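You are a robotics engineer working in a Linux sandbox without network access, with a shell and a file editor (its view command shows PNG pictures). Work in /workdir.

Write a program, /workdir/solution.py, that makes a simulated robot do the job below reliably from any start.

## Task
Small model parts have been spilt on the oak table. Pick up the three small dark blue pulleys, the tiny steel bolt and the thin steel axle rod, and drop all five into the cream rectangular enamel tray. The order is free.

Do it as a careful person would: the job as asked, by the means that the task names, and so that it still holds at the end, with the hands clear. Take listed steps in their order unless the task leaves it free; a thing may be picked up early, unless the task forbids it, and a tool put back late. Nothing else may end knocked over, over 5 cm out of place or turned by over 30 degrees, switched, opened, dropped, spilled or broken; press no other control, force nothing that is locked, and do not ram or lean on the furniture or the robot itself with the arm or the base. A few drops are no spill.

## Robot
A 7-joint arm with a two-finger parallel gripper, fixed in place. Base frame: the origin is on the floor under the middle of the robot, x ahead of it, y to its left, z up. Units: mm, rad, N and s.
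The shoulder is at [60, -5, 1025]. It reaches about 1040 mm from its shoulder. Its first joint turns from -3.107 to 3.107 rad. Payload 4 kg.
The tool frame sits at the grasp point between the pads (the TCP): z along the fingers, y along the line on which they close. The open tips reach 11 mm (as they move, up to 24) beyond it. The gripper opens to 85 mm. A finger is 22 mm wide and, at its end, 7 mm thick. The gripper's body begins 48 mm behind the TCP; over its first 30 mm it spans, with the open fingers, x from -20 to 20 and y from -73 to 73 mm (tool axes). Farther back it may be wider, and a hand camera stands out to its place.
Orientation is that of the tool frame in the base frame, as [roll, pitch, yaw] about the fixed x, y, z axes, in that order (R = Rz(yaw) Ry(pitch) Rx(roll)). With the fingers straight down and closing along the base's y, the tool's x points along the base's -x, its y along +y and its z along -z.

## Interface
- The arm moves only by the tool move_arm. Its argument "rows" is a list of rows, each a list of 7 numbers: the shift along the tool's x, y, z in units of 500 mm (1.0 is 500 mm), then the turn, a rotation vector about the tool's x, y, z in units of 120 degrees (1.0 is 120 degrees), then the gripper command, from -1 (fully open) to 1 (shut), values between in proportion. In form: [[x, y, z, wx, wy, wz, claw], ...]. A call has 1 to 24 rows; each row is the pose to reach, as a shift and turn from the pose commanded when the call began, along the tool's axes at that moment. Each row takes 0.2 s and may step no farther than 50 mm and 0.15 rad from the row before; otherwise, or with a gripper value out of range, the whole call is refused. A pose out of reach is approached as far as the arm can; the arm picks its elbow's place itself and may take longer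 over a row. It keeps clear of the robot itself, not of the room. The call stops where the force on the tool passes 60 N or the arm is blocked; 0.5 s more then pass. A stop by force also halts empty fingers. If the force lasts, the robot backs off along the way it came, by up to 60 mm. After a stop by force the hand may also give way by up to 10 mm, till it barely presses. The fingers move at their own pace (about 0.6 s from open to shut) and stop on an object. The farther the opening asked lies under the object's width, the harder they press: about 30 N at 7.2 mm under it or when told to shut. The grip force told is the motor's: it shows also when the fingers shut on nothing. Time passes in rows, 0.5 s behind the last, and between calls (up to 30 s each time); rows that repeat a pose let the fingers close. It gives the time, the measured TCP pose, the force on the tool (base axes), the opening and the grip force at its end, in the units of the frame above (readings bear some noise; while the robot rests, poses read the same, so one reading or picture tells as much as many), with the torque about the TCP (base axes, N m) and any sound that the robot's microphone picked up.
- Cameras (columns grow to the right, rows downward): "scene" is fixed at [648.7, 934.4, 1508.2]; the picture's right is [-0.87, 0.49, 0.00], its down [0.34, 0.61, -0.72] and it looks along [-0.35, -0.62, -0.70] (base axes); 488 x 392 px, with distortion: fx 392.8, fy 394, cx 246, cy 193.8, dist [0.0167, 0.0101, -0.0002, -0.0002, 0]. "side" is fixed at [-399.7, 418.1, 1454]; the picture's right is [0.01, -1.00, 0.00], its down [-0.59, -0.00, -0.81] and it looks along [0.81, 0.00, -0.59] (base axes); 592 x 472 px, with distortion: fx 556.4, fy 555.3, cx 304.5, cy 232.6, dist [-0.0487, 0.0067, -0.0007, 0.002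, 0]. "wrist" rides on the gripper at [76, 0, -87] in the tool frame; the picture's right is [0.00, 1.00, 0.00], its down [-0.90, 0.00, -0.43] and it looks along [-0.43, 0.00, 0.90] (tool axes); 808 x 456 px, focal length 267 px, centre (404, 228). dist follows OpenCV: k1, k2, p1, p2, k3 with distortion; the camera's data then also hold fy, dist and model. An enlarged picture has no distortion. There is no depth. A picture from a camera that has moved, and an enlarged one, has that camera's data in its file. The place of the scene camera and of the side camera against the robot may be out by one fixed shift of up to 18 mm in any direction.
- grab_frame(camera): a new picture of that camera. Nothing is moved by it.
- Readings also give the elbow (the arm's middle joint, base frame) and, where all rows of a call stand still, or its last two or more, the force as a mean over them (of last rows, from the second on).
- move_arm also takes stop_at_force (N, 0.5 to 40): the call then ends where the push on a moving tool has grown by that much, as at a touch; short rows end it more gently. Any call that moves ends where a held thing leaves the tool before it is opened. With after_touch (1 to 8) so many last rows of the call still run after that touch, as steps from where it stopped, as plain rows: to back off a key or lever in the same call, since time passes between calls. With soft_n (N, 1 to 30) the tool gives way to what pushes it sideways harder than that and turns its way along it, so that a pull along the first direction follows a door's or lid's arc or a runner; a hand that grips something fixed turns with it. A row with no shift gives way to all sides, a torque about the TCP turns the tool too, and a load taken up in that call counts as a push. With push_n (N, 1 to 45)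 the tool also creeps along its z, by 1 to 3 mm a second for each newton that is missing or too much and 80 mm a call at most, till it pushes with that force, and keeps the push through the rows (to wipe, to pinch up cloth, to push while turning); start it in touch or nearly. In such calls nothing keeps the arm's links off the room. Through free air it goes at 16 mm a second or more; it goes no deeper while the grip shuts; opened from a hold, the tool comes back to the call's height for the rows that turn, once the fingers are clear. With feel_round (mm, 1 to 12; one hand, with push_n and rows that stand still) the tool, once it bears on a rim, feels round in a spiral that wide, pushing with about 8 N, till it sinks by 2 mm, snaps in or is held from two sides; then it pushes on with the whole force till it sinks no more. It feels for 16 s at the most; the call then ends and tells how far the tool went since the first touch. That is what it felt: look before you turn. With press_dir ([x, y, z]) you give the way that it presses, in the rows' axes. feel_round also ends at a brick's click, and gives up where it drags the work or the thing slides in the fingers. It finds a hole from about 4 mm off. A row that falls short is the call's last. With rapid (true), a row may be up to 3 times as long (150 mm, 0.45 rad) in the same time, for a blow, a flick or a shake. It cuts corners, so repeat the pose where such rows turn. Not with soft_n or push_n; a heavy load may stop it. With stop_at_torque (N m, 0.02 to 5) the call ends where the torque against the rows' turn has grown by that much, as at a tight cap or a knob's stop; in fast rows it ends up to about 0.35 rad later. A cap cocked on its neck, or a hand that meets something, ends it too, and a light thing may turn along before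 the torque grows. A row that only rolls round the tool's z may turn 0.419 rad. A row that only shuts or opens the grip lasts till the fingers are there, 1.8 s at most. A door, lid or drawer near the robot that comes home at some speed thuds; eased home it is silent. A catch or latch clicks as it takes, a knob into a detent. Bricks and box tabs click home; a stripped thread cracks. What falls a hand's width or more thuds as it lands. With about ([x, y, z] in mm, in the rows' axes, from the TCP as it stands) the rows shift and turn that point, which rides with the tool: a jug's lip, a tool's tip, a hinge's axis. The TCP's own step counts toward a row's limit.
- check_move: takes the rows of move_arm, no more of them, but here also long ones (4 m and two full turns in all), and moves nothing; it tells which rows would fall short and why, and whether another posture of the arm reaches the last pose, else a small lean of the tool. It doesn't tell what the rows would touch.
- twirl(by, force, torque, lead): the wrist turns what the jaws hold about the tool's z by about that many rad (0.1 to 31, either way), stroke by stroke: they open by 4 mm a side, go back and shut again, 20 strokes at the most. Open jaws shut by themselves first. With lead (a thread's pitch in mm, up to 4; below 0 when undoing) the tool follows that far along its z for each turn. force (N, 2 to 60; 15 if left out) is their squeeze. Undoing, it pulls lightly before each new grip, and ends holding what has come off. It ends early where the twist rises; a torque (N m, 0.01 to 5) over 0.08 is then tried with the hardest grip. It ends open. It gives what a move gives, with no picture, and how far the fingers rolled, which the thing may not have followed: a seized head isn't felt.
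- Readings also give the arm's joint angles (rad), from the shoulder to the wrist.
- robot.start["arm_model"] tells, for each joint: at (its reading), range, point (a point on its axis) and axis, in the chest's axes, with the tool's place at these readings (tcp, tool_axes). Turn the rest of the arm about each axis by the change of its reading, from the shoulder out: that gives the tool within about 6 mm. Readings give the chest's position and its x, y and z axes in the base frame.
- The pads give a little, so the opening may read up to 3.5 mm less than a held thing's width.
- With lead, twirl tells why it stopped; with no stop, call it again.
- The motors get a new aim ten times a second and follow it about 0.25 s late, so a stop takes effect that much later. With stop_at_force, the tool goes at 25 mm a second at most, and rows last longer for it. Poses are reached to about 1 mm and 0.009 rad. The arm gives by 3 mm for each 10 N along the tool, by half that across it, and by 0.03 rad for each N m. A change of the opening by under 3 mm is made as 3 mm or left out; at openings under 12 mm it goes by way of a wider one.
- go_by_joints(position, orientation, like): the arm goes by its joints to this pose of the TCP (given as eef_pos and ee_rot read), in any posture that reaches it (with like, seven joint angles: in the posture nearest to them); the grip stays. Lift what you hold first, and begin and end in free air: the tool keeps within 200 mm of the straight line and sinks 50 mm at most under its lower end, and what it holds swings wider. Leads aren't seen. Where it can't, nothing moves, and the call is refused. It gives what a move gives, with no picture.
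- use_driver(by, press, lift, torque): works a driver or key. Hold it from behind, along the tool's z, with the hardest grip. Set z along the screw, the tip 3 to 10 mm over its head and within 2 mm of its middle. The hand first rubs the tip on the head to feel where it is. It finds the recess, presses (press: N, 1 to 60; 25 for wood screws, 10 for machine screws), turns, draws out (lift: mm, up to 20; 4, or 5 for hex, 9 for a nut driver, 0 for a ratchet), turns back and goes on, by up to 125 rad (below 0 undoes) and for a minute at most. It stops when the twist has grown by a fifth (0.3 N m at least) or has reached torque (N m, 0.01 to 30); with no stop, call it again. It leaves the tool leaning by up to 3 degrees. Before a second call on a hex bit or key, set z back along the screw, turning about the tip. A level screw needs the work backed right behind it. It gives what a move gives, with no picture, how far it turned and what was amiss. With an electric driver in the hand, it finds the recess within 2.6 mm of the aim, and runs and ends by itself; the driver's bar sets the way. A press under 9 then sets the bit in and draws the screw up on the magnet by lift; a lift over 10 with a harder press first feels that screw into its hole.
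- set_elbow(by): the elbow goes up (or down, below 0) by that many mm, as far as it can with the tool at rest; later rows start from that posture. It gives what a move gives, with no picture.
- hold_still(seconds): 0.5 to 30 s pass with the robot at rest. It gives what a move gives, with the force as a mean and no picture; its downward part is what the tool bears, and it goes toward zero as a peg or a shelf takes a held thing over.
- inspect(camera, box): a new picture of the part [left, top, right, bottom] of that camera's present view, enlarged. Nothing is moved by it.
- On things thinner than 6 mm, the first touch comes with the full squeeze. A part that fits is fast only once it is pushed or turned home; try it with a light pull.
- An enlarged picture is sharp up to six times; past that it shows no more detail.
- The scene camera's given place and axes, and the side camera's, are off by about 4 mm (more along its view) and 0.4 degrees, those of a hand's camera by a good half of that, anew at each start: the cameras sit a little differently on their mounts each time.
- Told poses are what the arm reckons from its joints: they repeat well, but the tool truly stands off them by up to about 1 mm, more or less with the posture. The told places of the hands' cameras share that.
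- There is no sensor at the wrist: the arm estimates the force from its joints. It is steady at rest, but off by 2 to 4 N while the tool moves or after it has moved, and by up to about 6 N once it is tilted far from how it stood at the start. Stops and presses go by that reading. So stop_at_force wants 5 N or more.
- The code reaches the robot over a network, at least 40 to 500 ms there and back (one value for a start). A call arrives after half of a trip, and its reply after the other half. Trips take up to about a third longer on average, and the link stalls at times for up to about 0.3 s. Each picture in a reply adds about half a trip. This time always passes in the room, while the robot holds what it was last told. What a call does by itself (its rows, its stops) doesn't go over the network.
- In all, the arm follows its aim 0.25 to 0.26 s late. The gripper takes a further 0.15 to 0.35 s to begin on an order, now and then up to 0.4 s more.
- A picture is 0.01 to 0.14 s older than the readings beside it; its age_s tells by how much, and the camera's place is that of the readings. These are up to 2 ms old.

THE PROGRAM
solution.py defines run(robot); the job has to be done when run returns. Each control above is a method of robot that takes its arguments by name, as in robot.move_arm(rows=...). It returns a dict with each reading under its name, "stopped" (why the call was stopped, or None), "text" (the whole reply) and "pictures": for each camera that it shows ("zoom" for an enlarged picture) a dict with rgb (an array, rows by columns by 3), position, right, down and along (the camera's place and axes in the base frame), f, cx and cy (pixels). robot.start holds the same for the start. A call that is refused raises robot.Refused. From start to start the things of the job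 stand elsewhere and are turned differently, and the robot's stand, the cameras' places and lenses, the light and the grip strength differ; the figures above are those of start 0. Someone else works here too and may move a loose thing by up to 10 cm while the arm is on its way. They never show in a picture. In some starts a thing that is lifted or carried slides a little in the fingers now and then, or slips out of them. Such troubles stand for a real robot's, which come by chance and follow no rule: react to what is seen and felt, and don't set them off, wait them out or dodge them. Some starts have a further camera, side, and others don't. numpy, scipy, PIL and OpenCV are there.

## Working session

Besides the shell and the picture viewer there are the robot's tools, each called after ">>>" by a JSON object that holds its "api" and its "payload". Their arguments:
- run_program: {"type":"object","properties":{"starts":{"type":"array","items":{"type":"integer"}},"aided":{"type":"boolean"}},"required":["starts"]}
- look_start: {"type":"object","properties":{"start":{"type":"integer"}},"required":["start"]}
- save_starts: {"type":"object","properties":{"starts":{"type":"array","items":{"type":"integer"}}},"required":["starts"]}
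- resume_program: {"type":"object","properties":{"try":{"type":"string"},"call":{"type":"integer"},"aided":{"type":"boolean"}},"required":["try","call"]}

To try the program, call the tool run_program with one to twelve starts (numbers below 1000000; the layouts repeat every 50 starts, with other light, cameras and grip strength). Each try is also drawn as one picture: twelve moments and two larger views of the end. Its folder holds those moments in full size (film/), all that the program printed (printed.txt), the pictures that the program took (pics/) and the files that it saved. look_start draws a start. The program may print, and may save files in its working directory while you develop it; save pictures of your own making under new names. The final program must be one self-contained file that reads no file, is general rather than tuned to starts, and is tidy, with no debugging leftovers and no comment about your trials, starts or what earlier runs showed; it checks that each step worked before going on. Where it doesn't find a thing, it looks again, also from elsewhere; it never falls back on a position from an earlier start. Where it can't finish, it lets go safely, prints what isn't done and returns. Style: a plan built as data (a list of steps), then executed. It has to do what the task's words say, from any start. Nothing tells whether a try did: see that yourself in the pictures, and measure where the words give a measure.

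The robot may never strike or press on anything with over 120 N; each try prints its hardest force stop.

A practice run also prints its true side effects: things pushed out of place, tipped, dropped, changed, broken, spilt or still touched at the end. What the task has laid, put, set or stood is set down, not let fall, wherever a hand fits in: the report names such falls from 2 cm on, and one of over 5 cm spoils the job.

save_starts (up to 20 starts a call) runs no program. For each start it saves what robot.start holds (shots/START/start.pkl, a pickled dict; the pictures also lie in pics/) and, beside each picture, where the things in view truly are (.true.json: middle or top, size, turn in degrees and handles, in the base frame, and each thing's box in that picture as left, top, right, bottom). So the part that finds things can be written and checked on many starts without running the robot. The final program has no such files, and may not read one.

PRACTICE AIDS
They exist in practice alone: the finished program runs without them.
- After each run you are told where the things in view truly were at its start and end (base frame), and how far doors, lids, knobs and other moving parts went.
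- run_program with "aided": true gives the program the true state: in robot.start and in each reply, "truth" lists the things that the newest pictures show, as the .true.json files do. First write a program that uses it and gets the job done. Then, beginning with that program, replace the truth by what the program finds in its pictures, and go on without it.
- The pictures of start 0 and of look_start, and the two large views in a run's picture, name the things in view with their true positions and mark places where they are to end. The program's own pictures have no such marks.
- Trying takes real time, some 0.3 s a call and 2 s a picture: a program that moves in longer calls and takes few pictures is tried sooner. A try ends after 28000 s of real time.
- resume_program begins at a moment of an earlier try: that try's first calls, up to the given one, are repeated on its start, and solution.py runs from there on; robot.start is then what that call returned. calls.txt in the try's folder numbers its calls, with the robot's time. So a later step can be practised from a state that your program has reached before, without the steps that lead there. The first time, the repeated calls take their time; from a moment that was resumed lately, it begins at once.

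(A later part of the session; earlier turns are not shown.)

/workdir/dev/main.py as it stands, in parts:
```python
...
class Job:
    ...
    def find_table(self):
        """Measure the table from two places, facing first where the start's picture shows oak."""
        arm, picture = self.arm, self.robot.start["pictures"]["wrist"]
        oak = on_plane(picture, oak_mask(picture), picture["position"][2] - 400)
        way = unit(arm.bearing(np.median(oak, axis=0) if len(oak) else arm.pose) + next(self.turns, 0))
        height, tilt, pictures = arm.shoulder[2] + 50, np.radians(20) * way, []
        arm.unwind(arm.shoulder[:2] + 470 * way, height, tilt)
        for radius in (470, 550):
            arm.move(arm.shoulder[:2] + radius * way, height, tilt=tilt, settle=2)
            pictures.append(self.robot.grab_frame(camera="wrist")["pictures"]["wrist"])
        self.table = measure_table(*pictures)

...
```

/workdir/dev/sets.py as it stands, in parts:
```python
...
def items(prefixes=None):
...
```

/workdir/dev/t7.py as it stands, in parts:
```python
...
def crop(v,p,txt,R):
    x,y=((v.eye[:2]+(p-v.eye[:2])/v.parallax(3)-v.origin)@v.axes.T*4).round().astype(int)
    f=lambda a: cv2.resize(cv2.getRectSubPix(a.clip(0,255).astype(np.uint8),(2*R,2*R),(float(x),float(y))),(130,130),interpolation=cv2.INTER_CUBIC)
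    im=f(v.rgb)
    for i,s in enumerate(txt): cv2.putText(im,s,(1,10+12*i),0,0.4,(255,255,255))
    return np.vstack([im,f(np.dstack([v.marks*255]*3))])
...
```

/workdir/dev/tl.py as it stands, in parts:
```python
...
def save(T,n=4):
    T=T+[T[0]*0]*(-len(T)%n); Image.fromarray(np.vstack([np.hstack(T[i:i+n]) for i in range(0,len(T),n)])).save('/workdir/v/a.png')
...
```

```bash
cd /workdir; sed -i "s/facing first where the start's picture shows oak/facing first where the wrist camera already shows oak/; s/\"\"\"One try to bring/\"\"\"One attempt to bring/" dev/main.py; cp dev/main.py solution.py; grep -n -i "#.*\(start\|run\|trial\)\|\"\"\".*\(start\|trial\)" solution.py; grep -n "open(\|import\|print(" solution.py; awk 'length>120' solution.py; python3 -c "import solution; print([s.name for s in solution.PLAN])"
```

```text
8:from collections import namedtuple
10:import cv2
11:import numpy as np
12:from scipy import ndimage
13:from scipy.spatial.transform import Rotation
891:            print(f"{kind}: {setback}")
937:        print(f"{step.name}: {reason}")
949:    print("Not done: " + "; ".join(undone) if undone else "All five parts are seen lying in the tray.")
['measure the table', 'look the table over', 'find the tray', 'put the axle into the tray', 'put the bolt into the tray', 'put the first pulley into the tray', 'put the second pulley into the tray', 'put the third pulley into the tray']
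```

>>> {"api": "run_program", "payload": {"starts": [30,31,32,33,34,35,36,37,38,39]}}

```text
start 30: the program ran to its end; ended at 225 s after 110 calls; force stops 0; side effects: none; picture: runs/028_start30/film.png
truly, at the start (base frame, mm): small blue pulley middle [552.0, 462.0, 765.0], turned 76.0 degrees; enamel parts tray middle [425.0, 316.0, 772.0], turned -39.0 degrees; small blue pulley middle [767.0, 200.0, 765.0], turned -10.0 degrees; small blue pulley middle [107.0, 645.0, 765.0], turned 115.0 degrees; medium steel axle middle [689.0, 143.0, 762.0], turned 14.0 degrees; brass flywheel middle [541.0, 583.0, 764.0], turned -45.0 degrees
truly, at the end (base frame, mm): small blue pulley middle [422.0, 333.0, 769.0], turned -17.0 degrees; enamel parts tray middle [425.0, 316.0, 772.0], turned -39.0 degrees; small blue pulley middle [400.0, 351.0, 769.0], turned -68.0 degrees; small blue pulley middle [443.0, 315.0, 769.0], turned -7.0 degrees; small steel bolt middle [469.0, 296.0, 768.0], turned -69.0 degrees; medium steel axle middle [410.0, 299.0, 766.0], turned -129.0 degrees; medium perforated strip middle [612.0, 470.0, 761.0], turned -41.0 degrees; brass flywheel middle [541.0, 583.0, 764.0], turned -45.0 degrees; knurled brush cap middle [772.0, 409.0, 814.0], turned -45.0 degrees; tie-on ticket middle [614.0, 583.0, 760.0], turned 160.0 degrees; electric motor shaft middle [771.0, 408.0, 792.0], turned to 0.0 degrees (shut 0.0, open 360.0)
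truly, parts that move: electric motor shaft turns from 0 (shut) to 360 (open) degrees: 0 at the start, 0 to 0 on the way, 0 at the end; electric motor reversing lever turns from 0 (shut) to 28 (open) degrees: 0 at the start, 0 to 0 on the way, 0 at the end; nickel motor brake lever turns from 0 (shut) to 20 (open) degrees: -0 at the start, -0 to -0 on the way, -0 at the end; brown motor brake lever turns from 0 (shut) to 20 (open) degrees: -0 at the start, -0 to -0 on the way, -0 at the end; red motor reversing lever turns from 0 (shut) to 16 (open) degrees: -0 at the start, -0 to -0 on the way, -0 at the end; red motor brake lever turns from 0 (shut) to 14 (open) degrees: -0 at the start, -0 to -0 on the way, -0 at the end
All five parts are seen lying in the tray.

start 31: the program ran to its end; ended at 215 s after 110 calls; force stops 0; side effects: none; picture: runs/028_start31/film.png
truly, at the start (base frame, mm): small blue pulley middle [474.0, 530.0, 765.0], turned -11.0 degrees; enamel parts tray middle [467.0, 342.0, 772.0], turned -169.0 degrees; small blue pulley middle [740.0, 282.0, 765.0], turned -94.0 degrees; small blue pulley middle [113.0, 614.0, 765.0], turned 108.0 degrees; medium steel axle middle [834.0, 187.0, 762.0], turned -124.0 degrees
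truly, at the end (base frame, mm): small blue pulley middle [454.0, 350.0, 769.0], turned -56.0 degrees; enamel parts tray middle [467.0, 342.0, 772.0], turned -169.0 degrees; small blue pulley middle [425.0, 344.0, 769.0], turned -105.0 degrees; small blue pulley middle [483.0, 355.0, 769.0], turned 45.0 degrees; small steel bolt middle [513.0, 361.0, 768.0], turned -59.0 degrees; medium steel axle middle [474.0, 318.0, 766.0], turned -79.0 degrees; medium perforated strip middle [647.0, 435.0, 761.0], turned -41.0 degrees; brass flywheel middle [576.0, 548.0, 764.0], turned -45.0 degrees; knurled brush cap middle [807.0, 374.0, 814.0], turned -45.0 degrees; tie-on ticket middle [650.0, 548.0, 760.0], turned 160.0 degrees; electric motor shaft middle [806.0, 373.0, 792.0], turned to 0.0 degrees (shut 0.0, open 360.0); red thread middle [734.0, 522.0, 763.0]; electric motor middle [835.0, 362.0, 792.0], turned -45.0 degrees; grease brush middle [517.0, 661.0, 765.0], turned -37.0 degrees
truly, parts that move: electric motor shaft turns from 0 (shut) to 360 (open) degrees: 0 at the start, 0 to 0 on the way, 0 at the end; electric motor reversing lever turns from 0 (shut) to 28 (open) degrees: 0 at the start, 0 to 0 on the way, 0 at the end; nickel motor reversing lever turns from 0 (shut) to 24 (open) degrees: -0 at the start, -0 to -0 on the way, -0 at the end; red motor reversing lever turns from 0 (shut) to 16 (open) degrees: -0 at the start, -0 to -0 on the way, -0 at the end; brown motor brake lever turns from 0 (shut) to 20 (open) degrees: -0 at the start, -0 to -0 on the way, -0 at the end; red motor brake lever turns from 0 (shut) to 14 (open) degrees: -0 at the start, -0 to -0 on the way, -0 at the end; nickel motor brake lever turns from 0 (shut) to 20 (open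) degrees: -0 at the start, -0 to -0 on the way, -0 at the end; outer terminal nut turns from 0 (shut) to 360 (open) degrees: -0 at the start, -0 to -0 on the way, -0 at the end
All five parts are seen lying in the tray.

start 32: the program ran to its end; ended at 265 s after 136 calls; force stops 0; side effects: none; picture: runs/028_start32/film.png
truly, at the start (base frame, mm): small blue pulley middle [213.0, 507.0, 765.0], turned -19.0 degrees; enamel parts tray middle [672.0, 331.0, 772.0], turned -52.0 degrees; small blue pulley middle [614.0, 127.0, 765.0], turned -100.0 degrees; small blue pulley middle [116.0, 580.0, 765.0], turned 105.0 degrees; medium steel axle middle [611.0, 243.0, 762.0], turned 35.0 degrees
truly, at the end (base frame, mm): small blue pulley middle [670.0, 307.0, 769.0], turned -120.0 degrees; enamel parts tray middle [672.0, 331.0, 772.0], turned -52.0 degrees; small blue pulley middle [652.0, 331.0, 769.0], turned -163.0 degrees; small blue pulley middle [688.0, 282.0, 769.0], turned -75.0 degrees; small steel bolt middle [633.0, 355.0, 768.0], turned -91.0 degrees; medium steel axle middle [689.0, 338.0, 766.0], turned 37.0 degrees; knurled brush cap middle [772.0, 409.0, 814.0], turned -45.0 degrees; electric motor shaft middle [771.0, 408.0, 792.0], turned to 0.0 degrees (shut 0.0, open 360.0); electric motor middle [800.0, 397.0, 792.0], turned -45.0 degrees; electric motor reversing lever middle [828.0, 363.0, 799.0], turned to 0.0 degrees (shut 0.0, open 28.0); medium perforated strip middle [611.0, 470.0, 761.0], turned -41.0 degrees; nickel motor reversing lever middle [869.0, 473.0, 856.0], turned to -0.0 degrees (shut 0.0, open 24.0); nickel motor brake lever middle [847.0, 464.0, 808.0], turned to -0.0 degrees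 (shut 0.0, open 20.0); brown motor brake lever middle [805.0, 518.0, 808.0], turned to -0.0 degrees (shut 0.0, open 20.0); red motor reversing lever middle [786.0, 571.0, 837.0], turned to -0.0 degrees (shut 0.0, open 16.0); brown motor reversing lever middle [854.0, 539.0, 856.0], turned to 0.0 degrees (shut 0.0, open -24.0)
truly, parts that move: electric motor shaft turns from 0 (shut) to 360 (open) degrees: 0 at the start, 0 to 0 on the way, 0 at the end; electric motor reversing lever turns from 0 (shut) to 28 (open) degrees: 0 at the start, 0 to 0 on the way, 0 at the end; nickel motor reversing lever turns from 0 (shut) to 24 (open) degrees: -0 at the start, -0 to -0 on the way, -0 at the end; nickel motor brake lever turns from 0 (shut) to 20 (open) degrees: -0 at the start, -0 to -0 on the way, -0 at the end; brown motor brake lever turns from 0 (shut) to 20 (open) degrees: -0 at the start, -0 to -0 on the way, -0 at the end; red motor reversing lever turns from 0 (shut) to 16 (open) degrees: -0 at the start, -0 to -0 on the way, -0 at the end; brown motor reversing lever turns from 0 (shut) to -24 (open) degrees: 0 at the start, 0 to 0 on the way, 0 at the end; red motor brake lever turns from 0 (shut) to 14 (open) degrees: -0 at the start, -0 to -0 on the way, -0 at the end
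pulley: the part slipped from the fingers
pulley: the part slipped from the fingers
All five parts are seen lying in the tray.

start 33: the program ran to its end; ended at 261 s after 106 calls; force stops 0; side effects: none; picture: runs/028_start33/film.png
truly, at the start (base frame, mm): small blue pulley middle [388.0, 554.0, 765.0], turned 16.0 degrees; enamel parts tray middle [353.0, 432.0, 772.0], turned 146.0 degrees; small blue pulley middle [466.0, 528.0, 765.0], turned 65.0 degrees; small blue pulley middle [152.0, 659.0, 765.0], turned -166.0 degrees; medium steel axle middle [681.0, 195.0, 762.0], turned -132.0 degrees
truly, at the end (base frame, mm): small blue pulley middle [350.0, 452.0, 769.0], turned 107.0 degrees; enamel parts tray middle [353.0, 432.0, 772.0], turned 146.0 degrees; small blue pulley middle [326.0, 468.0, 769.0], turned 156.0 degrees; small blue pulley middle [375.0, 434.0, 769.0], turned -102.0 degrees; small steel bolt middle [401.0, 415.0, 768.0], turned -67.0 degrees; medium steel axle middle [343.0, 415.0, 766.0], turned 55.0 degrees; medium perforated strip middle [576.0, 506.0, 761.0], turned -41.0 degrees; brass flywheel middle [505.0, 619.0, 764.0], turned -45.0 degrees; tie-on ticket middle [579.0, 619.0, 760.0], turned 160.0 degrees; grease brush middle [447.0, 732.0, 765.0], turned -37.0 degrees
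truly, parts that move: electric motor shaft turns from 0 (shut) to 360 (open) degrees: 0 at the start, 0 to 0 on the way, 0 at the end; electric motor reversing lever turns from 0 (shut) to 28 (open) degrees: 0 at the start, 0 to 0 on the way, 0 at the end; nickel motor reversing lever turns from 0 (shut) to 24 (open) degrees: -0 at the start, -0 to -0 on the way, -0 at the end; nickel motor brake lever turns from 0 (shut) to 20 (open) degrees: -0 at the start, -0 to -0 on the way, -0 at the end; brown motor brake lever turns from 0 (shut) to 20 (open) degrees: -0 at the start, -0 to -0 on the way, -0 at the end; red motor reversing lever turns from 0 (shut) to 16 (open) degrees: -0 at the start, -0 to -0 on the way, -0 at the end; crackle black clockwork motor drive shaft turns from 0 (shut) to 360 (open) degrees: 0 at the start, 0 to 0 on the way, 0 at the end; red motor brake lever turns from 0 (shut) to 14 (open) degrees: -0 at the start, -0 to -0 on the way, -0 at the end
All five parts are seen lying in the tray.

start 34: the program ran to its end; ended at 236 s after 118 calls; force stops 0; side effects: none; picture: runs/028_start34/film.png
truly, at the start (base frame, mm): small blue pulley middle [411.0, 564.0, 765.0], turned -38.0 degrees; enamel parts tray middle [707.0, 232.0, 772.0], turned 136.0 degrees; small blue pulley middle [837.0, 173.0, 765.0], turned -141.0 degrees; small blue pulley middle [478.0, 355.0, 765.0], turned -67.0 degrees; medium steel axle middle [810.0, 94.0, 762.0], turned -125.0 degrees
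truly, at the end (base frame, mm): small blue pulley middle [688.0, 237.0, 769.0], turned -145.0 degrees; enamel parts tray middle [707.0, 232.0, 772.0], turned 136.0 degrees; small blue pulley middle [730.0, 195.0, 769.0], turned 156.0 degrees; small blue pulley middle [710.0, 216.0, 769.0], turned -157.0 degrees; small steel bolt middle [668.0, 257.0, 768.0], turned -166.0 degrees; medium steel axle middle [724.0, 249.0, 766.0], turned -135.0 degrees; knurled brush cap middle [807.0, 374.0, 814.0], turned -45.0 degrees; electric motor shaft middle [806.0, 373.0, 792.0], turned to 0.0 degrees (shut 0.0, open 360.0); electric motor reversing lever middle [863.0, 328.0, 799.0], turned to 0.0 degrees (shut 0.0, open 28.0); electric motor middle [835.0, 362.0, 792.0], turned -45.0 degrees; medium perforated strip middle [647.0, 435.0, 761.0], turned -41.0 degrees; nickel motor reversing lever middle [904.0, 438.0, 856.0], turned to -0.0 degrees (shut 0.0, open 24.0); nickel motor brake lever middle [882.0, 428.0, 808.0], turned to -0.0 degrees (shut 0.0, open 20.0); brown motor brake lever middle [840.0, 482.0, 808.0], turned to -0.0 degrees (shut 0.0, open 20.0); brown motor reversing lever middle [890.0, 503.0, 856.0], turned to 0.0 degrees (shut 0.0, open -24.0); red motor reversing lever middle [822.0, 536.0, 837.0], turned to -0.0 degrees (shut 0.0, open 16.0)
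truly, parts that move: electric motor shaft turns from 0 (shut) to 360 (open) degrees: 0 at the start, 0 to 0 on the way, 0 at the end; electric motor reversing lever turns from 0 (shut) to 28 (open) degrees: 0 at the start, 0 to 0 on the way, 0 at the end; nickel motor reversing lever turns from 0 (shut) to 24 (open) degrees: -0 at the start, -0 to -0 on the way, -0 at the end; red motor reversing lever turns from 0 (shut) to 16 (open) degrees: -0 at the start, -0 to -0 on the way, -0 at the end; brown motor brake lever turns from 0 (shut) to 20 (open) degrees: -0 at the start, -0 to -0 on the way, -0 at the end; nickel motor brake lever turns from 0 (shut) to 20 (open) degrees: -0 at the start, -0 to -0 on the way, -0 at the end; brown motor reversing lever turns from 0 (shut) to -24 (open) degrees: 0 at the start, 0 to 0 on the way, 0 at the end; smooth black clockwork motor drive shaft turns from 0 (shut) to 360 (open) degrees: 0 at the start, 0 to 0 on the way, 0 at the end
bolt: the part slipped from the fingers
All five parts are seen lying in the tray.

start 35: the program ran to its end; ended at 220 s after 110 calls; force stops 0; side effects: none; picture: runs/028_start35/film.png
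truly, at the start (base frame, mm): small blue pulley middle [401.0, 451.0, 765.0], turned 164.0 degrees; enamel parts tray middle [556.0, 373.0, 772.0], turned 31.0 degrees; small blue pulley middle [807.0, 184.0, 765.0], turned 104.0 degrees; small blue pulley middle [315.0, 603.0, 765.0], turned -43.0 degrees; small steel bolt middle [756.0, 111.0, 764.0], turned -42.0 degrees; medium steel axle middle [743.0, 73.0, 762.0], turned -116.0 degrees
truly, at the end (base frame, mm): small blue pulley middle [566.0, 392.0, 769.0], turned 144.0 degrees; enamel parts tray middle [556.0, 373.0, 772.0], turned 31.0 degrees; small blue pulley middle [516.0, 361.0, 769.0], turned 119.0 degrees; small blue pulley middle [541.0, 376.0, 769.0], turned -78.0 degrees; small steel bolt middle [593.0, 408.0, 768.0], turned -16.0 degrees; medium steel axle middle [571.0, 355.0, 766.0], turned -59.0 degrees; medium perforated strip middle [682.0, 470.0, 761.0], turned -41.0 degrees; knurled brush cap middle [843.0, 409.0, 814.0], turned -45.0 degrees; brass flywheel middle [611.0, 584.0, 764.0], turned -45.0 degrees; electric motor shaft middle [842.0, 408.0, 792.0], turned to 0.0 degrees (shut 0.0, open 360.0); tie-on ticket middle [685.0, 584.0, 760.0], turned 160.0 degrees; electric motor middle [871.0, 397.0, 792.0], turned -45.0 degrees; red thread middle [770.0, 557.0, 763.0]; electric motor reversing lever middle [898.0, 363.0, 799.0], turned to 0.0 degrees (shut 0.0, open 28.0); outer terminal nut middle [897.0, 358.0, 774.0], turned to -0.0 degrees (shut 0.0, open 360.0); red motor reversing lever middle [857.0, 572.0, 837.0], turned to -0.0 degrees (shut 0.0, open 16.0)
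truly, parts that move: electric motor shaft turns from 0 (shut) to 360 (open) degrees: 0 at the start, 0 to 0 on the way, 0 at the end; electric motor reversing lever turns from 0 (shut) to 28 (open) degrees: 0 at the start, 0 to 0 on the way, 0 at the end; outer terminal nut turns from 0 (shut) to 360 (open) degrees: -0 at the start, -0 to -0 on the way, -0 at the end; brown motor brake lever turns from 0 (shut) to 20 (open) degrees: -0 at the start, -0 to -0 on the way, -0 at the end; inner terminal nut turns from 0 (shut) to 360 (open) degrees: 0 at the start, 0 to 0 on the way, 0 at the end; nickel motor brake lever turns from 0 (shut) to 20 (open) degrees: -0 at the start, -0 to -0 on the way, -0 at the end; nickel motor reversing lever turns from 0 (shut) to 24 (open) degrees: -0 at the start, -0 to -0 on the way, -0 at the end; red motor brake lever turns from 0 (shut) to 14 (open) degrees: -0 at the start, -0 to -0 on the way, -0 at the end
All five parts are seen lying in the tray.

start 36: the program ran to its end; ended at 227 s after 110 calls; force stops 0; side effects: none; picture: runs/028_start36/film.png
truly, at the start (base frame, mm): small blue pulley middle [424.0, 593.0, 765.0], turned 138.0 degrees; enamel parts tray middle [492.0, 325.0, 772.0], turned 69.0 degrees; small blue pulley middle [683.0, 337.0, 765.0], turned -114.0 degrees; small blue pulley middle [310.0, 400.0, 765.0], turned 155.0 degrees; medium steel axle middle [756.0, 47.0, 762.0], turned 108.0 degrees
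truly, at the end (base frame, mm): small blue pulley middle [477.0, 314.0, 769.0], turned 151.0 degrees; enamel parts tray middle [492.0, 325.0, 772.0], turned 69.0 degrees; small blue pulley middle [466.0, 283.0, 769.0], turned -70.0 degrees; small blue pulley middle [487.0, 340.0, 769.0], turned 174.0 degrees; small steel bolt middle [498.0, 368.0, 768.0], turned -56.0 degrees; medium steel axle middle [513.0, 312.0, 766.0], turned 159.0 degrees; medium perforated strip middle [647.0, 435.0, 761.0], turned -41.0 degrees; brass flywheel middle [576.0, 548.0, 764.0], turned -45.0 degrees; tie-on ticket middle [650.0, 548.0, 760.0], turned 160.0 degrees; knurled brush cap middle [808.0, 373.0, 814.0], turned -45.0 degrees; electric motor shaft middle [806.0, 372.0, 792.0], turned to 0.0 degrees (shut 0.0, open 360.0); red thread middle [734.0, 521.0, 763.0]; grease brush middle [518.0, 661.0, 765.0], turned -37.0 degrees; electric motor middle [836.0, 362.0, 792.0], turned -45.0 degrees
truly, parts that move: electric motor shaft turns from 0 (shut) to 360 (open) degrees: 0 at the start, 0 to 0 on the way, 0 at the end; electric motor reversing lever turns from 0 (shut) to 28 (open) degrees: 0 at the start, 0 to 0 on the way, 0 at the end; nickel motor reversing lever turns from 0 (shut) to 24 (open) degrees: -0 at the start, -0 to -0 on the way, -0 at the end; red motor reversing lever turns from 0 (shut) to 16 (open) degrees: -0 at the start, -0 to -0 on the way, -0 at the end; brown motor brake lever turns from 0 (shut) to 20 (open) degrees: -0 at the start, -0 to -0 on the way, -0 at the end; outer terminal nut turns from 0 (shut) to 360 (open) degrees: -0 at the start, -0 to -0 on the way, -0 at the end; inner terminal nut turns from 0 (shut) to 360 (open) degrees: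 0 at the start, 0 to 0 on the way, 0 at the end; red motor brake lever turns from 0 (shut) to 14 (open) degrees: -0 at the start, -0 to -0 on the way, -0 at the end
All five parts are seen lying in the tray.

start 37: the program ran to its end; ended at 230 s after 110 calls; force stops 0; side effects: none; picture: runs/028_start37/film.png
truly, at the start (base frame, mm): small blue pulley middle [354.0, 658.0, 765.0], turned 81.0 degrees; enamel parts tray middle [520.0, 410.0, 772.0], turned -33.0 degrees; small blue pulley middle [788.0, 191.0, 765.0], turned -37.0 degrees; small blue pulley middle [279.0, 493.0, 765.0], turned -36.0 degrees; small steel bolt middle [549.0, 221.0, 764.0], turned 131.0 degrees; medium steel axle middle [674.0, 134.0, 762.0], turned -47.0 degrees
truly, at the end (base frame, mm): small blue pulley middle [516.0, 428.0, 769.0], turned -11.0 degrees; enamel parts tray middle [520.0, 410.0, 772.0], turned -33.0 degrees; small blue pulley middle [491.0, 444.0, 769.0], turned -83.0 degrees; small blue pulley middle [540.0, 412.0, 769.0], turned -146.0 degrees; small steel bolt middle [566.0, 396.0, 768.0], turned 71.0 degrees; medium steel axle middle [508.0, 393.0, 766.0], turned -123.0 degrees; medium perforated strip middle [612.0, 470.0, 761.0], turned -41.0 degrees; brass flywheel middle [541.0, 583.0, 764.0], turned -45.0 degrees; knurled brush cap middle [772.0, 409.0, 814.0], turned -45.0 degrees; tie-on ticket middle [614.0, 583.0, 760.0], turned 160.0 degrees; electric motor shaft middle [771.0, 408.0, 792.0], turned to 0.0 degrees (shut 0.0, open 360.0); red thread middle [699.0, 557.0, 763.0]; electric motor middle [800.0, 397.0, 792.0], turned -45.0 degrees; red motor reversing lever middle [787.0, 571.0, 837.0],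 turned to -0.0 degrees (shut 0.0, open 16.0); electric motor reversing lever middle [828.0, 363.0, 799.0], turned to 0.0 degrees (shut 0.0, open 28.0); red motor brake lever middle [765.0, 559.0, 788.0], turned to -0.0 degrees (shut 0.0, open 14.0)
truly, parts that move: electric motor shaft turns from 0 (shut) to 360 (open) degrees: 0 at the start, 0 to 0 on the way, 0 at the end; electric motor reversing lever turns from 0 (shut) to 28 (open) degrees: 0 at the start, 0 to 0 on the way, 0 at the end; nickel motor reversing lever turns from 0 (shut) to 24 (open) degrees: -0 at the start, -0 to -0 on the way, -0 at the end; nickel motor brake lever turns from 0 (shut) to 20 (open) degrees: -0 at the start, -0 to -0 on the way, -0 at the end; brown motor brake lever turns from 0 (shut) to 20 (open) degrees: -0 at the start, -0 to -0 on the way, -0 at the end; red motor reversing lever turns from 0 (shut) to 16 (open) degrees: -0 at the start, -0 to -0 on the way, -0 at the end; red motor brake lever turns from 0 (shut) to 14 (open) degrees: -0 at the start, -0 to -0 on the way, -0 at the end; crackle black clockwork motor drive shaft turns from 0 (shut) to 360 (open) degrees: 0 at the start, 0 to 0 on the way, 0 at the end
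All five parts are seen lying in the tray.

start 38: the program ran to its end; ended at 218 s after 110 calls; force stops 0; side effects: none; picture: runs/028_start38/film.png
truly, at the start (base frame, mm): small blue pulley middle [425.0, 644.0, 765.0], turned -147.0 degrees; enamel parts tray middle [435.0, 407.0, 772.0], turned -171.0 degrees; small blue pulley middle [655.0, 335.0, 765.0], turned 75.0 degrees; small blue pulley middle [312.0, 769.0, 765.0], turned -169.0 degrees; small steel bolt middle [664.0, 373.0, 764.0], turned 145.0 degrees; medium steel axle middle [552.0, 240.0, 762.0], turned 112.0 degrees
truly, at the end (base frame, mm): small blue pulley middle [424.0, 416.0, 769.0], turned 155.0 degrees; enamel parts tray middle [435.0, 407.0, 772.0], turned -171.0 degrees; small blue pulley middle [393.0, 411.0, 769.0], turned 86.0 degrees; small blue pulley middle [453.0, 420.0, 769.0], turned 128.0 degrees; small steel bolt middle [482.0, 425.0, 768.0], turned 134.0 degrees; medium steel axle middle [424.0, 381.0, 766.0], turned 99.0 degrees; medium perforated strip middle [611.0, 541.0, 761.0], turned -41.0 degrees; brass flywheel middle [541.0, 654.0, 764.0], turned -45.0 degrees; knurled brush cap middle [772.0, 480.0, 814.0], turned -45.0 degrees; electric motor shaft middle [771.0, 479.0, 792.0], turned to 0.0 degrees (shut 0.0, open 360.0); tie-on ticket middle [614.0, 654.0, 760.0], turned 160.0 degrees; electric motor middle [800.0, 468.0, 792.0], turned -45.0 degrees; red thread middle [699.0, 628.0, 763.0]
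truly, parts that move: electric motor shaft turns from 0 (shut) to 360 (open) degrees: 0 at the start, 0 to 0 on the way, 0 at the end; electric motor reversing lever turns from 0 (shut) to 28 (open) degrees: 0 at the start, 0 to 0 on the way, 0 at the end; outer terminal nut turns from 0 (shut) to 360 (open) degrees: -0 at the start, -0 to -0 on the way, -0 at the end; nickel motor reversing lever turns from 0 (shut) to 24 (open) degrees: -0 at the start, -0 to -0 on the way, -0 at the end; nickel motor brake lever turns from 0 (shut) to 20 (open) degrees: -0 at the start, -0 to -0 on the way, -0 at the end; brown motor brake lever turns from 0 (shut) to 20 (open) degrees: -0 at the start, -0 to -0 on the way, -0 at the end; red motor brake lever turns from 0 (shut) to 14 (open) degrees: -0 at the start, -0 to -0 on the way, -0 at the end
All five parts are seen lying in the tray.

start 39: the program ran to its end; ended at 277 s after 122 calls; force stops 0; side effects: none; picture: runs/028_start39/film.png
truly, at the start (base frame, mm): small blue pulley middle [454.0, 576.0, 765.0], turned -19.0 degrees; enamel parts tray middle [477.0, 407.0, 772.0], turned -5.0 degrees; small blue pulley middle [595.0, 183.0, 765.0], turned -159.0 degrees; small blue pulley middle [367.0, 543.0, 765.0], turned -67.0 degrees; medium steel axle middle [790.0, 181.0, 762.0], turned -22.0 degrees
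truly, at the end (base frame, mm): small blue pulley middle [465.0, 419.0, 769.0], turned -72.0 degrees; enamel parts tray middle [477.0, 407.0, 772.0], turned -5.0 degrees; small blue pulley middle [436.0, 422.0, 769.0], turned 152.0 degrees; small blue pulley middle [495.0, 416.0, 769.0], turned -124.0 degrees; small steel bolt middle [524.0, 414.0, 768.0], turned 85.0 degrees; medium steel axle middle [475.0, 383.0, 766.0], turned -95.0 degrees; medium perforated strip middle [647.0, 506.0, 761.0], turned -41.0 degrees; brass flywheel middle [576.0, 619.0, 764.0], turned -45.0 degrees; knurled brush cap middle [807.0, 444.0, 814.0], turned -45.0 degrees; tie-on ticket middle [650.0, 619.0, 760.0], turned 160.0 degrees; electric motor shaft middle [806.0, 443.0, 792.0], turned to 0.0 degrees (shut 0.0, open 360.0); red thread middle [734.0, 592.0, 763.0]; electric motor middle [835.0, 433.0, 792.0], turned -45.0 degrees; grease brush middle [517.0, 732.0, 765.0], turned -37.0 degrees; electric motor reversing lever middle [863.0, 399.0, 799.0], turned to 0.0 degrees (shut 0.0, open 28.0)
truly, parts that move: electric motor shaft turns from 0 (shut) to 360 (open) degrees: 0 at the start, 0 to 0 on the way, 0 at the end; electric motor reversing lever turns from 0 (shut) to 28 (open) degrees: 0 at the start, 0 to 0 on the way, 0 at the end; nickel motor reversing lever turns from 0 (shut) to 24 (open) degrees: -0 at the start, -0 to -0 on the way, -0 at the end; nickel motor brake lever turns from 0 (shut) to 20 (open) degrees: -0 at the start, -0 to -0 on the way, -0 at the end; brown motor brake lever turns from 0 (shut) to 20 (open) degrees: -0 at the start, -0 to -0 on the way, -0 at the end; red motor brake lever turns from 0 (shut) to 14 (open) degrees: -0 at the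 start, -0 to -0 on the way, -0 at the end; red motor reversing lever turns from 0 (shut) to 16 (open) degrees: -0 at the start, -0 to -0 on the way, -0 at the end; smooth black clockwork motor drive shaft turns from 0 (shut) to 360 (open) degrees: 0 at the start, 0 to 0 on the way, 0 at the end
bolt: the fingers did not close on the bolt
All five parts are seen lying in the tray.
```

```bash
cd /workdir; python3 - <<'E'
import numpy as np,glob
from PIL import Image,ImageDraw
D={30:((425,316,-39),[(422,333),(400,351),(443,315)],(469,296),(410,299,-129)),
31:((467,342,-169),[(454,350),(425,344),(483,355)],(513,361),(474,318,-79)),
32:((672,331,-52),[(670,307),(652,331),(688,282)],(633,355),(689,338,37)),
33:((353,432,146),[(350,452),(326,468),(375,434)],(401,415),(343,415,55)),
34:((707,232,136),[(688,237),(730,195),(710,216)],(668,257),(724,249,-135)),
35:((556,373,31),[(566,392),(516,361),(541,376)],(593,408),(571,355,-59)),
36:((492,325,69),[(477,314),(466,283),(487,340)],(498,368),(513,312,159)),
37:((520,410,-33),[(516,428),(491,444),(540,412)],(566,396),(508,393,-123)),
38:((435,407,-171),[(424,416),(393,411),(453,420)],(482,425),(424,381,99)),
39:((477,407,-5),[(465,419),(436,422),(495,416)],(524,414),(475,383,-95))}
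u=lambda d:np.array([np.cos(np.radians(d)),np.sin(np.radians(d))])
for s,(t,P,b,a) in D.items():
    B=np.array([u(t[2]),u(t[2]+90)])
    m=lambda p,r:(np.array([75,50])-np.abs(B@(np.array(p[:2])-t[:2]))).min()-r
    print(s,'mm inside the outline: pulleys',[round(m(p,12)) for p in P],'bolt',round(m(b,4)),'axle ends',[round(m(np.array(a[:2])+k*45*u(a[2]+90),2)) for k in(-1,1)])
M=Image.new('RGB',(5*300,2*200))
for i,s in enumerate(D):
    f=sorted(glob.glob(f'runs/028_start{s}/pics/*zoom*.png'))[-1]
    im=Image.open(f).convert('RGB'); w,h=im.size
    im=im.crop((int(w*.25),int(h*.2),int(w*.75),int(h*.2)+int(w*.5*2/3))).resize((300,200)); ImageDraw.Draw(im).text((4,4),str(s),fill='red')
    M.paste(im,(i%5*300,i//5*200))
M.save('v/final.png')
E
cmp solution.py runs/028_start39/solution.py && echo same
```

```text
30 mm inside the outline: pulleys [27, 22, 27] bolt 24 axle ends [25, 25]
31 mm inside the outline: pulleys [28, 22, 28] bolt 22 axle ends [23, 23]
32 mm inside the outline: pulleys [22, 22, 15] bolt 28 axle ends [23, 30]
33 mm inside the outline: pulleys [23, 20, 24] bolt 22 axle ends [27, 29]
34 mm inside the outline: pulleys [28, 21, 29] bolt 26 axle ends [23, 25]
35 mm inside the outline: pulleys [27, 23, 28] bolt 21 axle ends [25, 24]
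36 mm inside the outline: pulleys [28, 14, 28] bolt 29 axle ends [24, 23]
37 mm inside the outline: pulleys [25, 20, 25] bolt 25 axle ends [27, 27]
38 mm inside the outline: pulleys [27, 22, 28] bolt 22 axle ends [24, 13]
39 mm inside the outline: pulleys [27, 21, 27] bolt 25 axle ends [24, 24]
same
```

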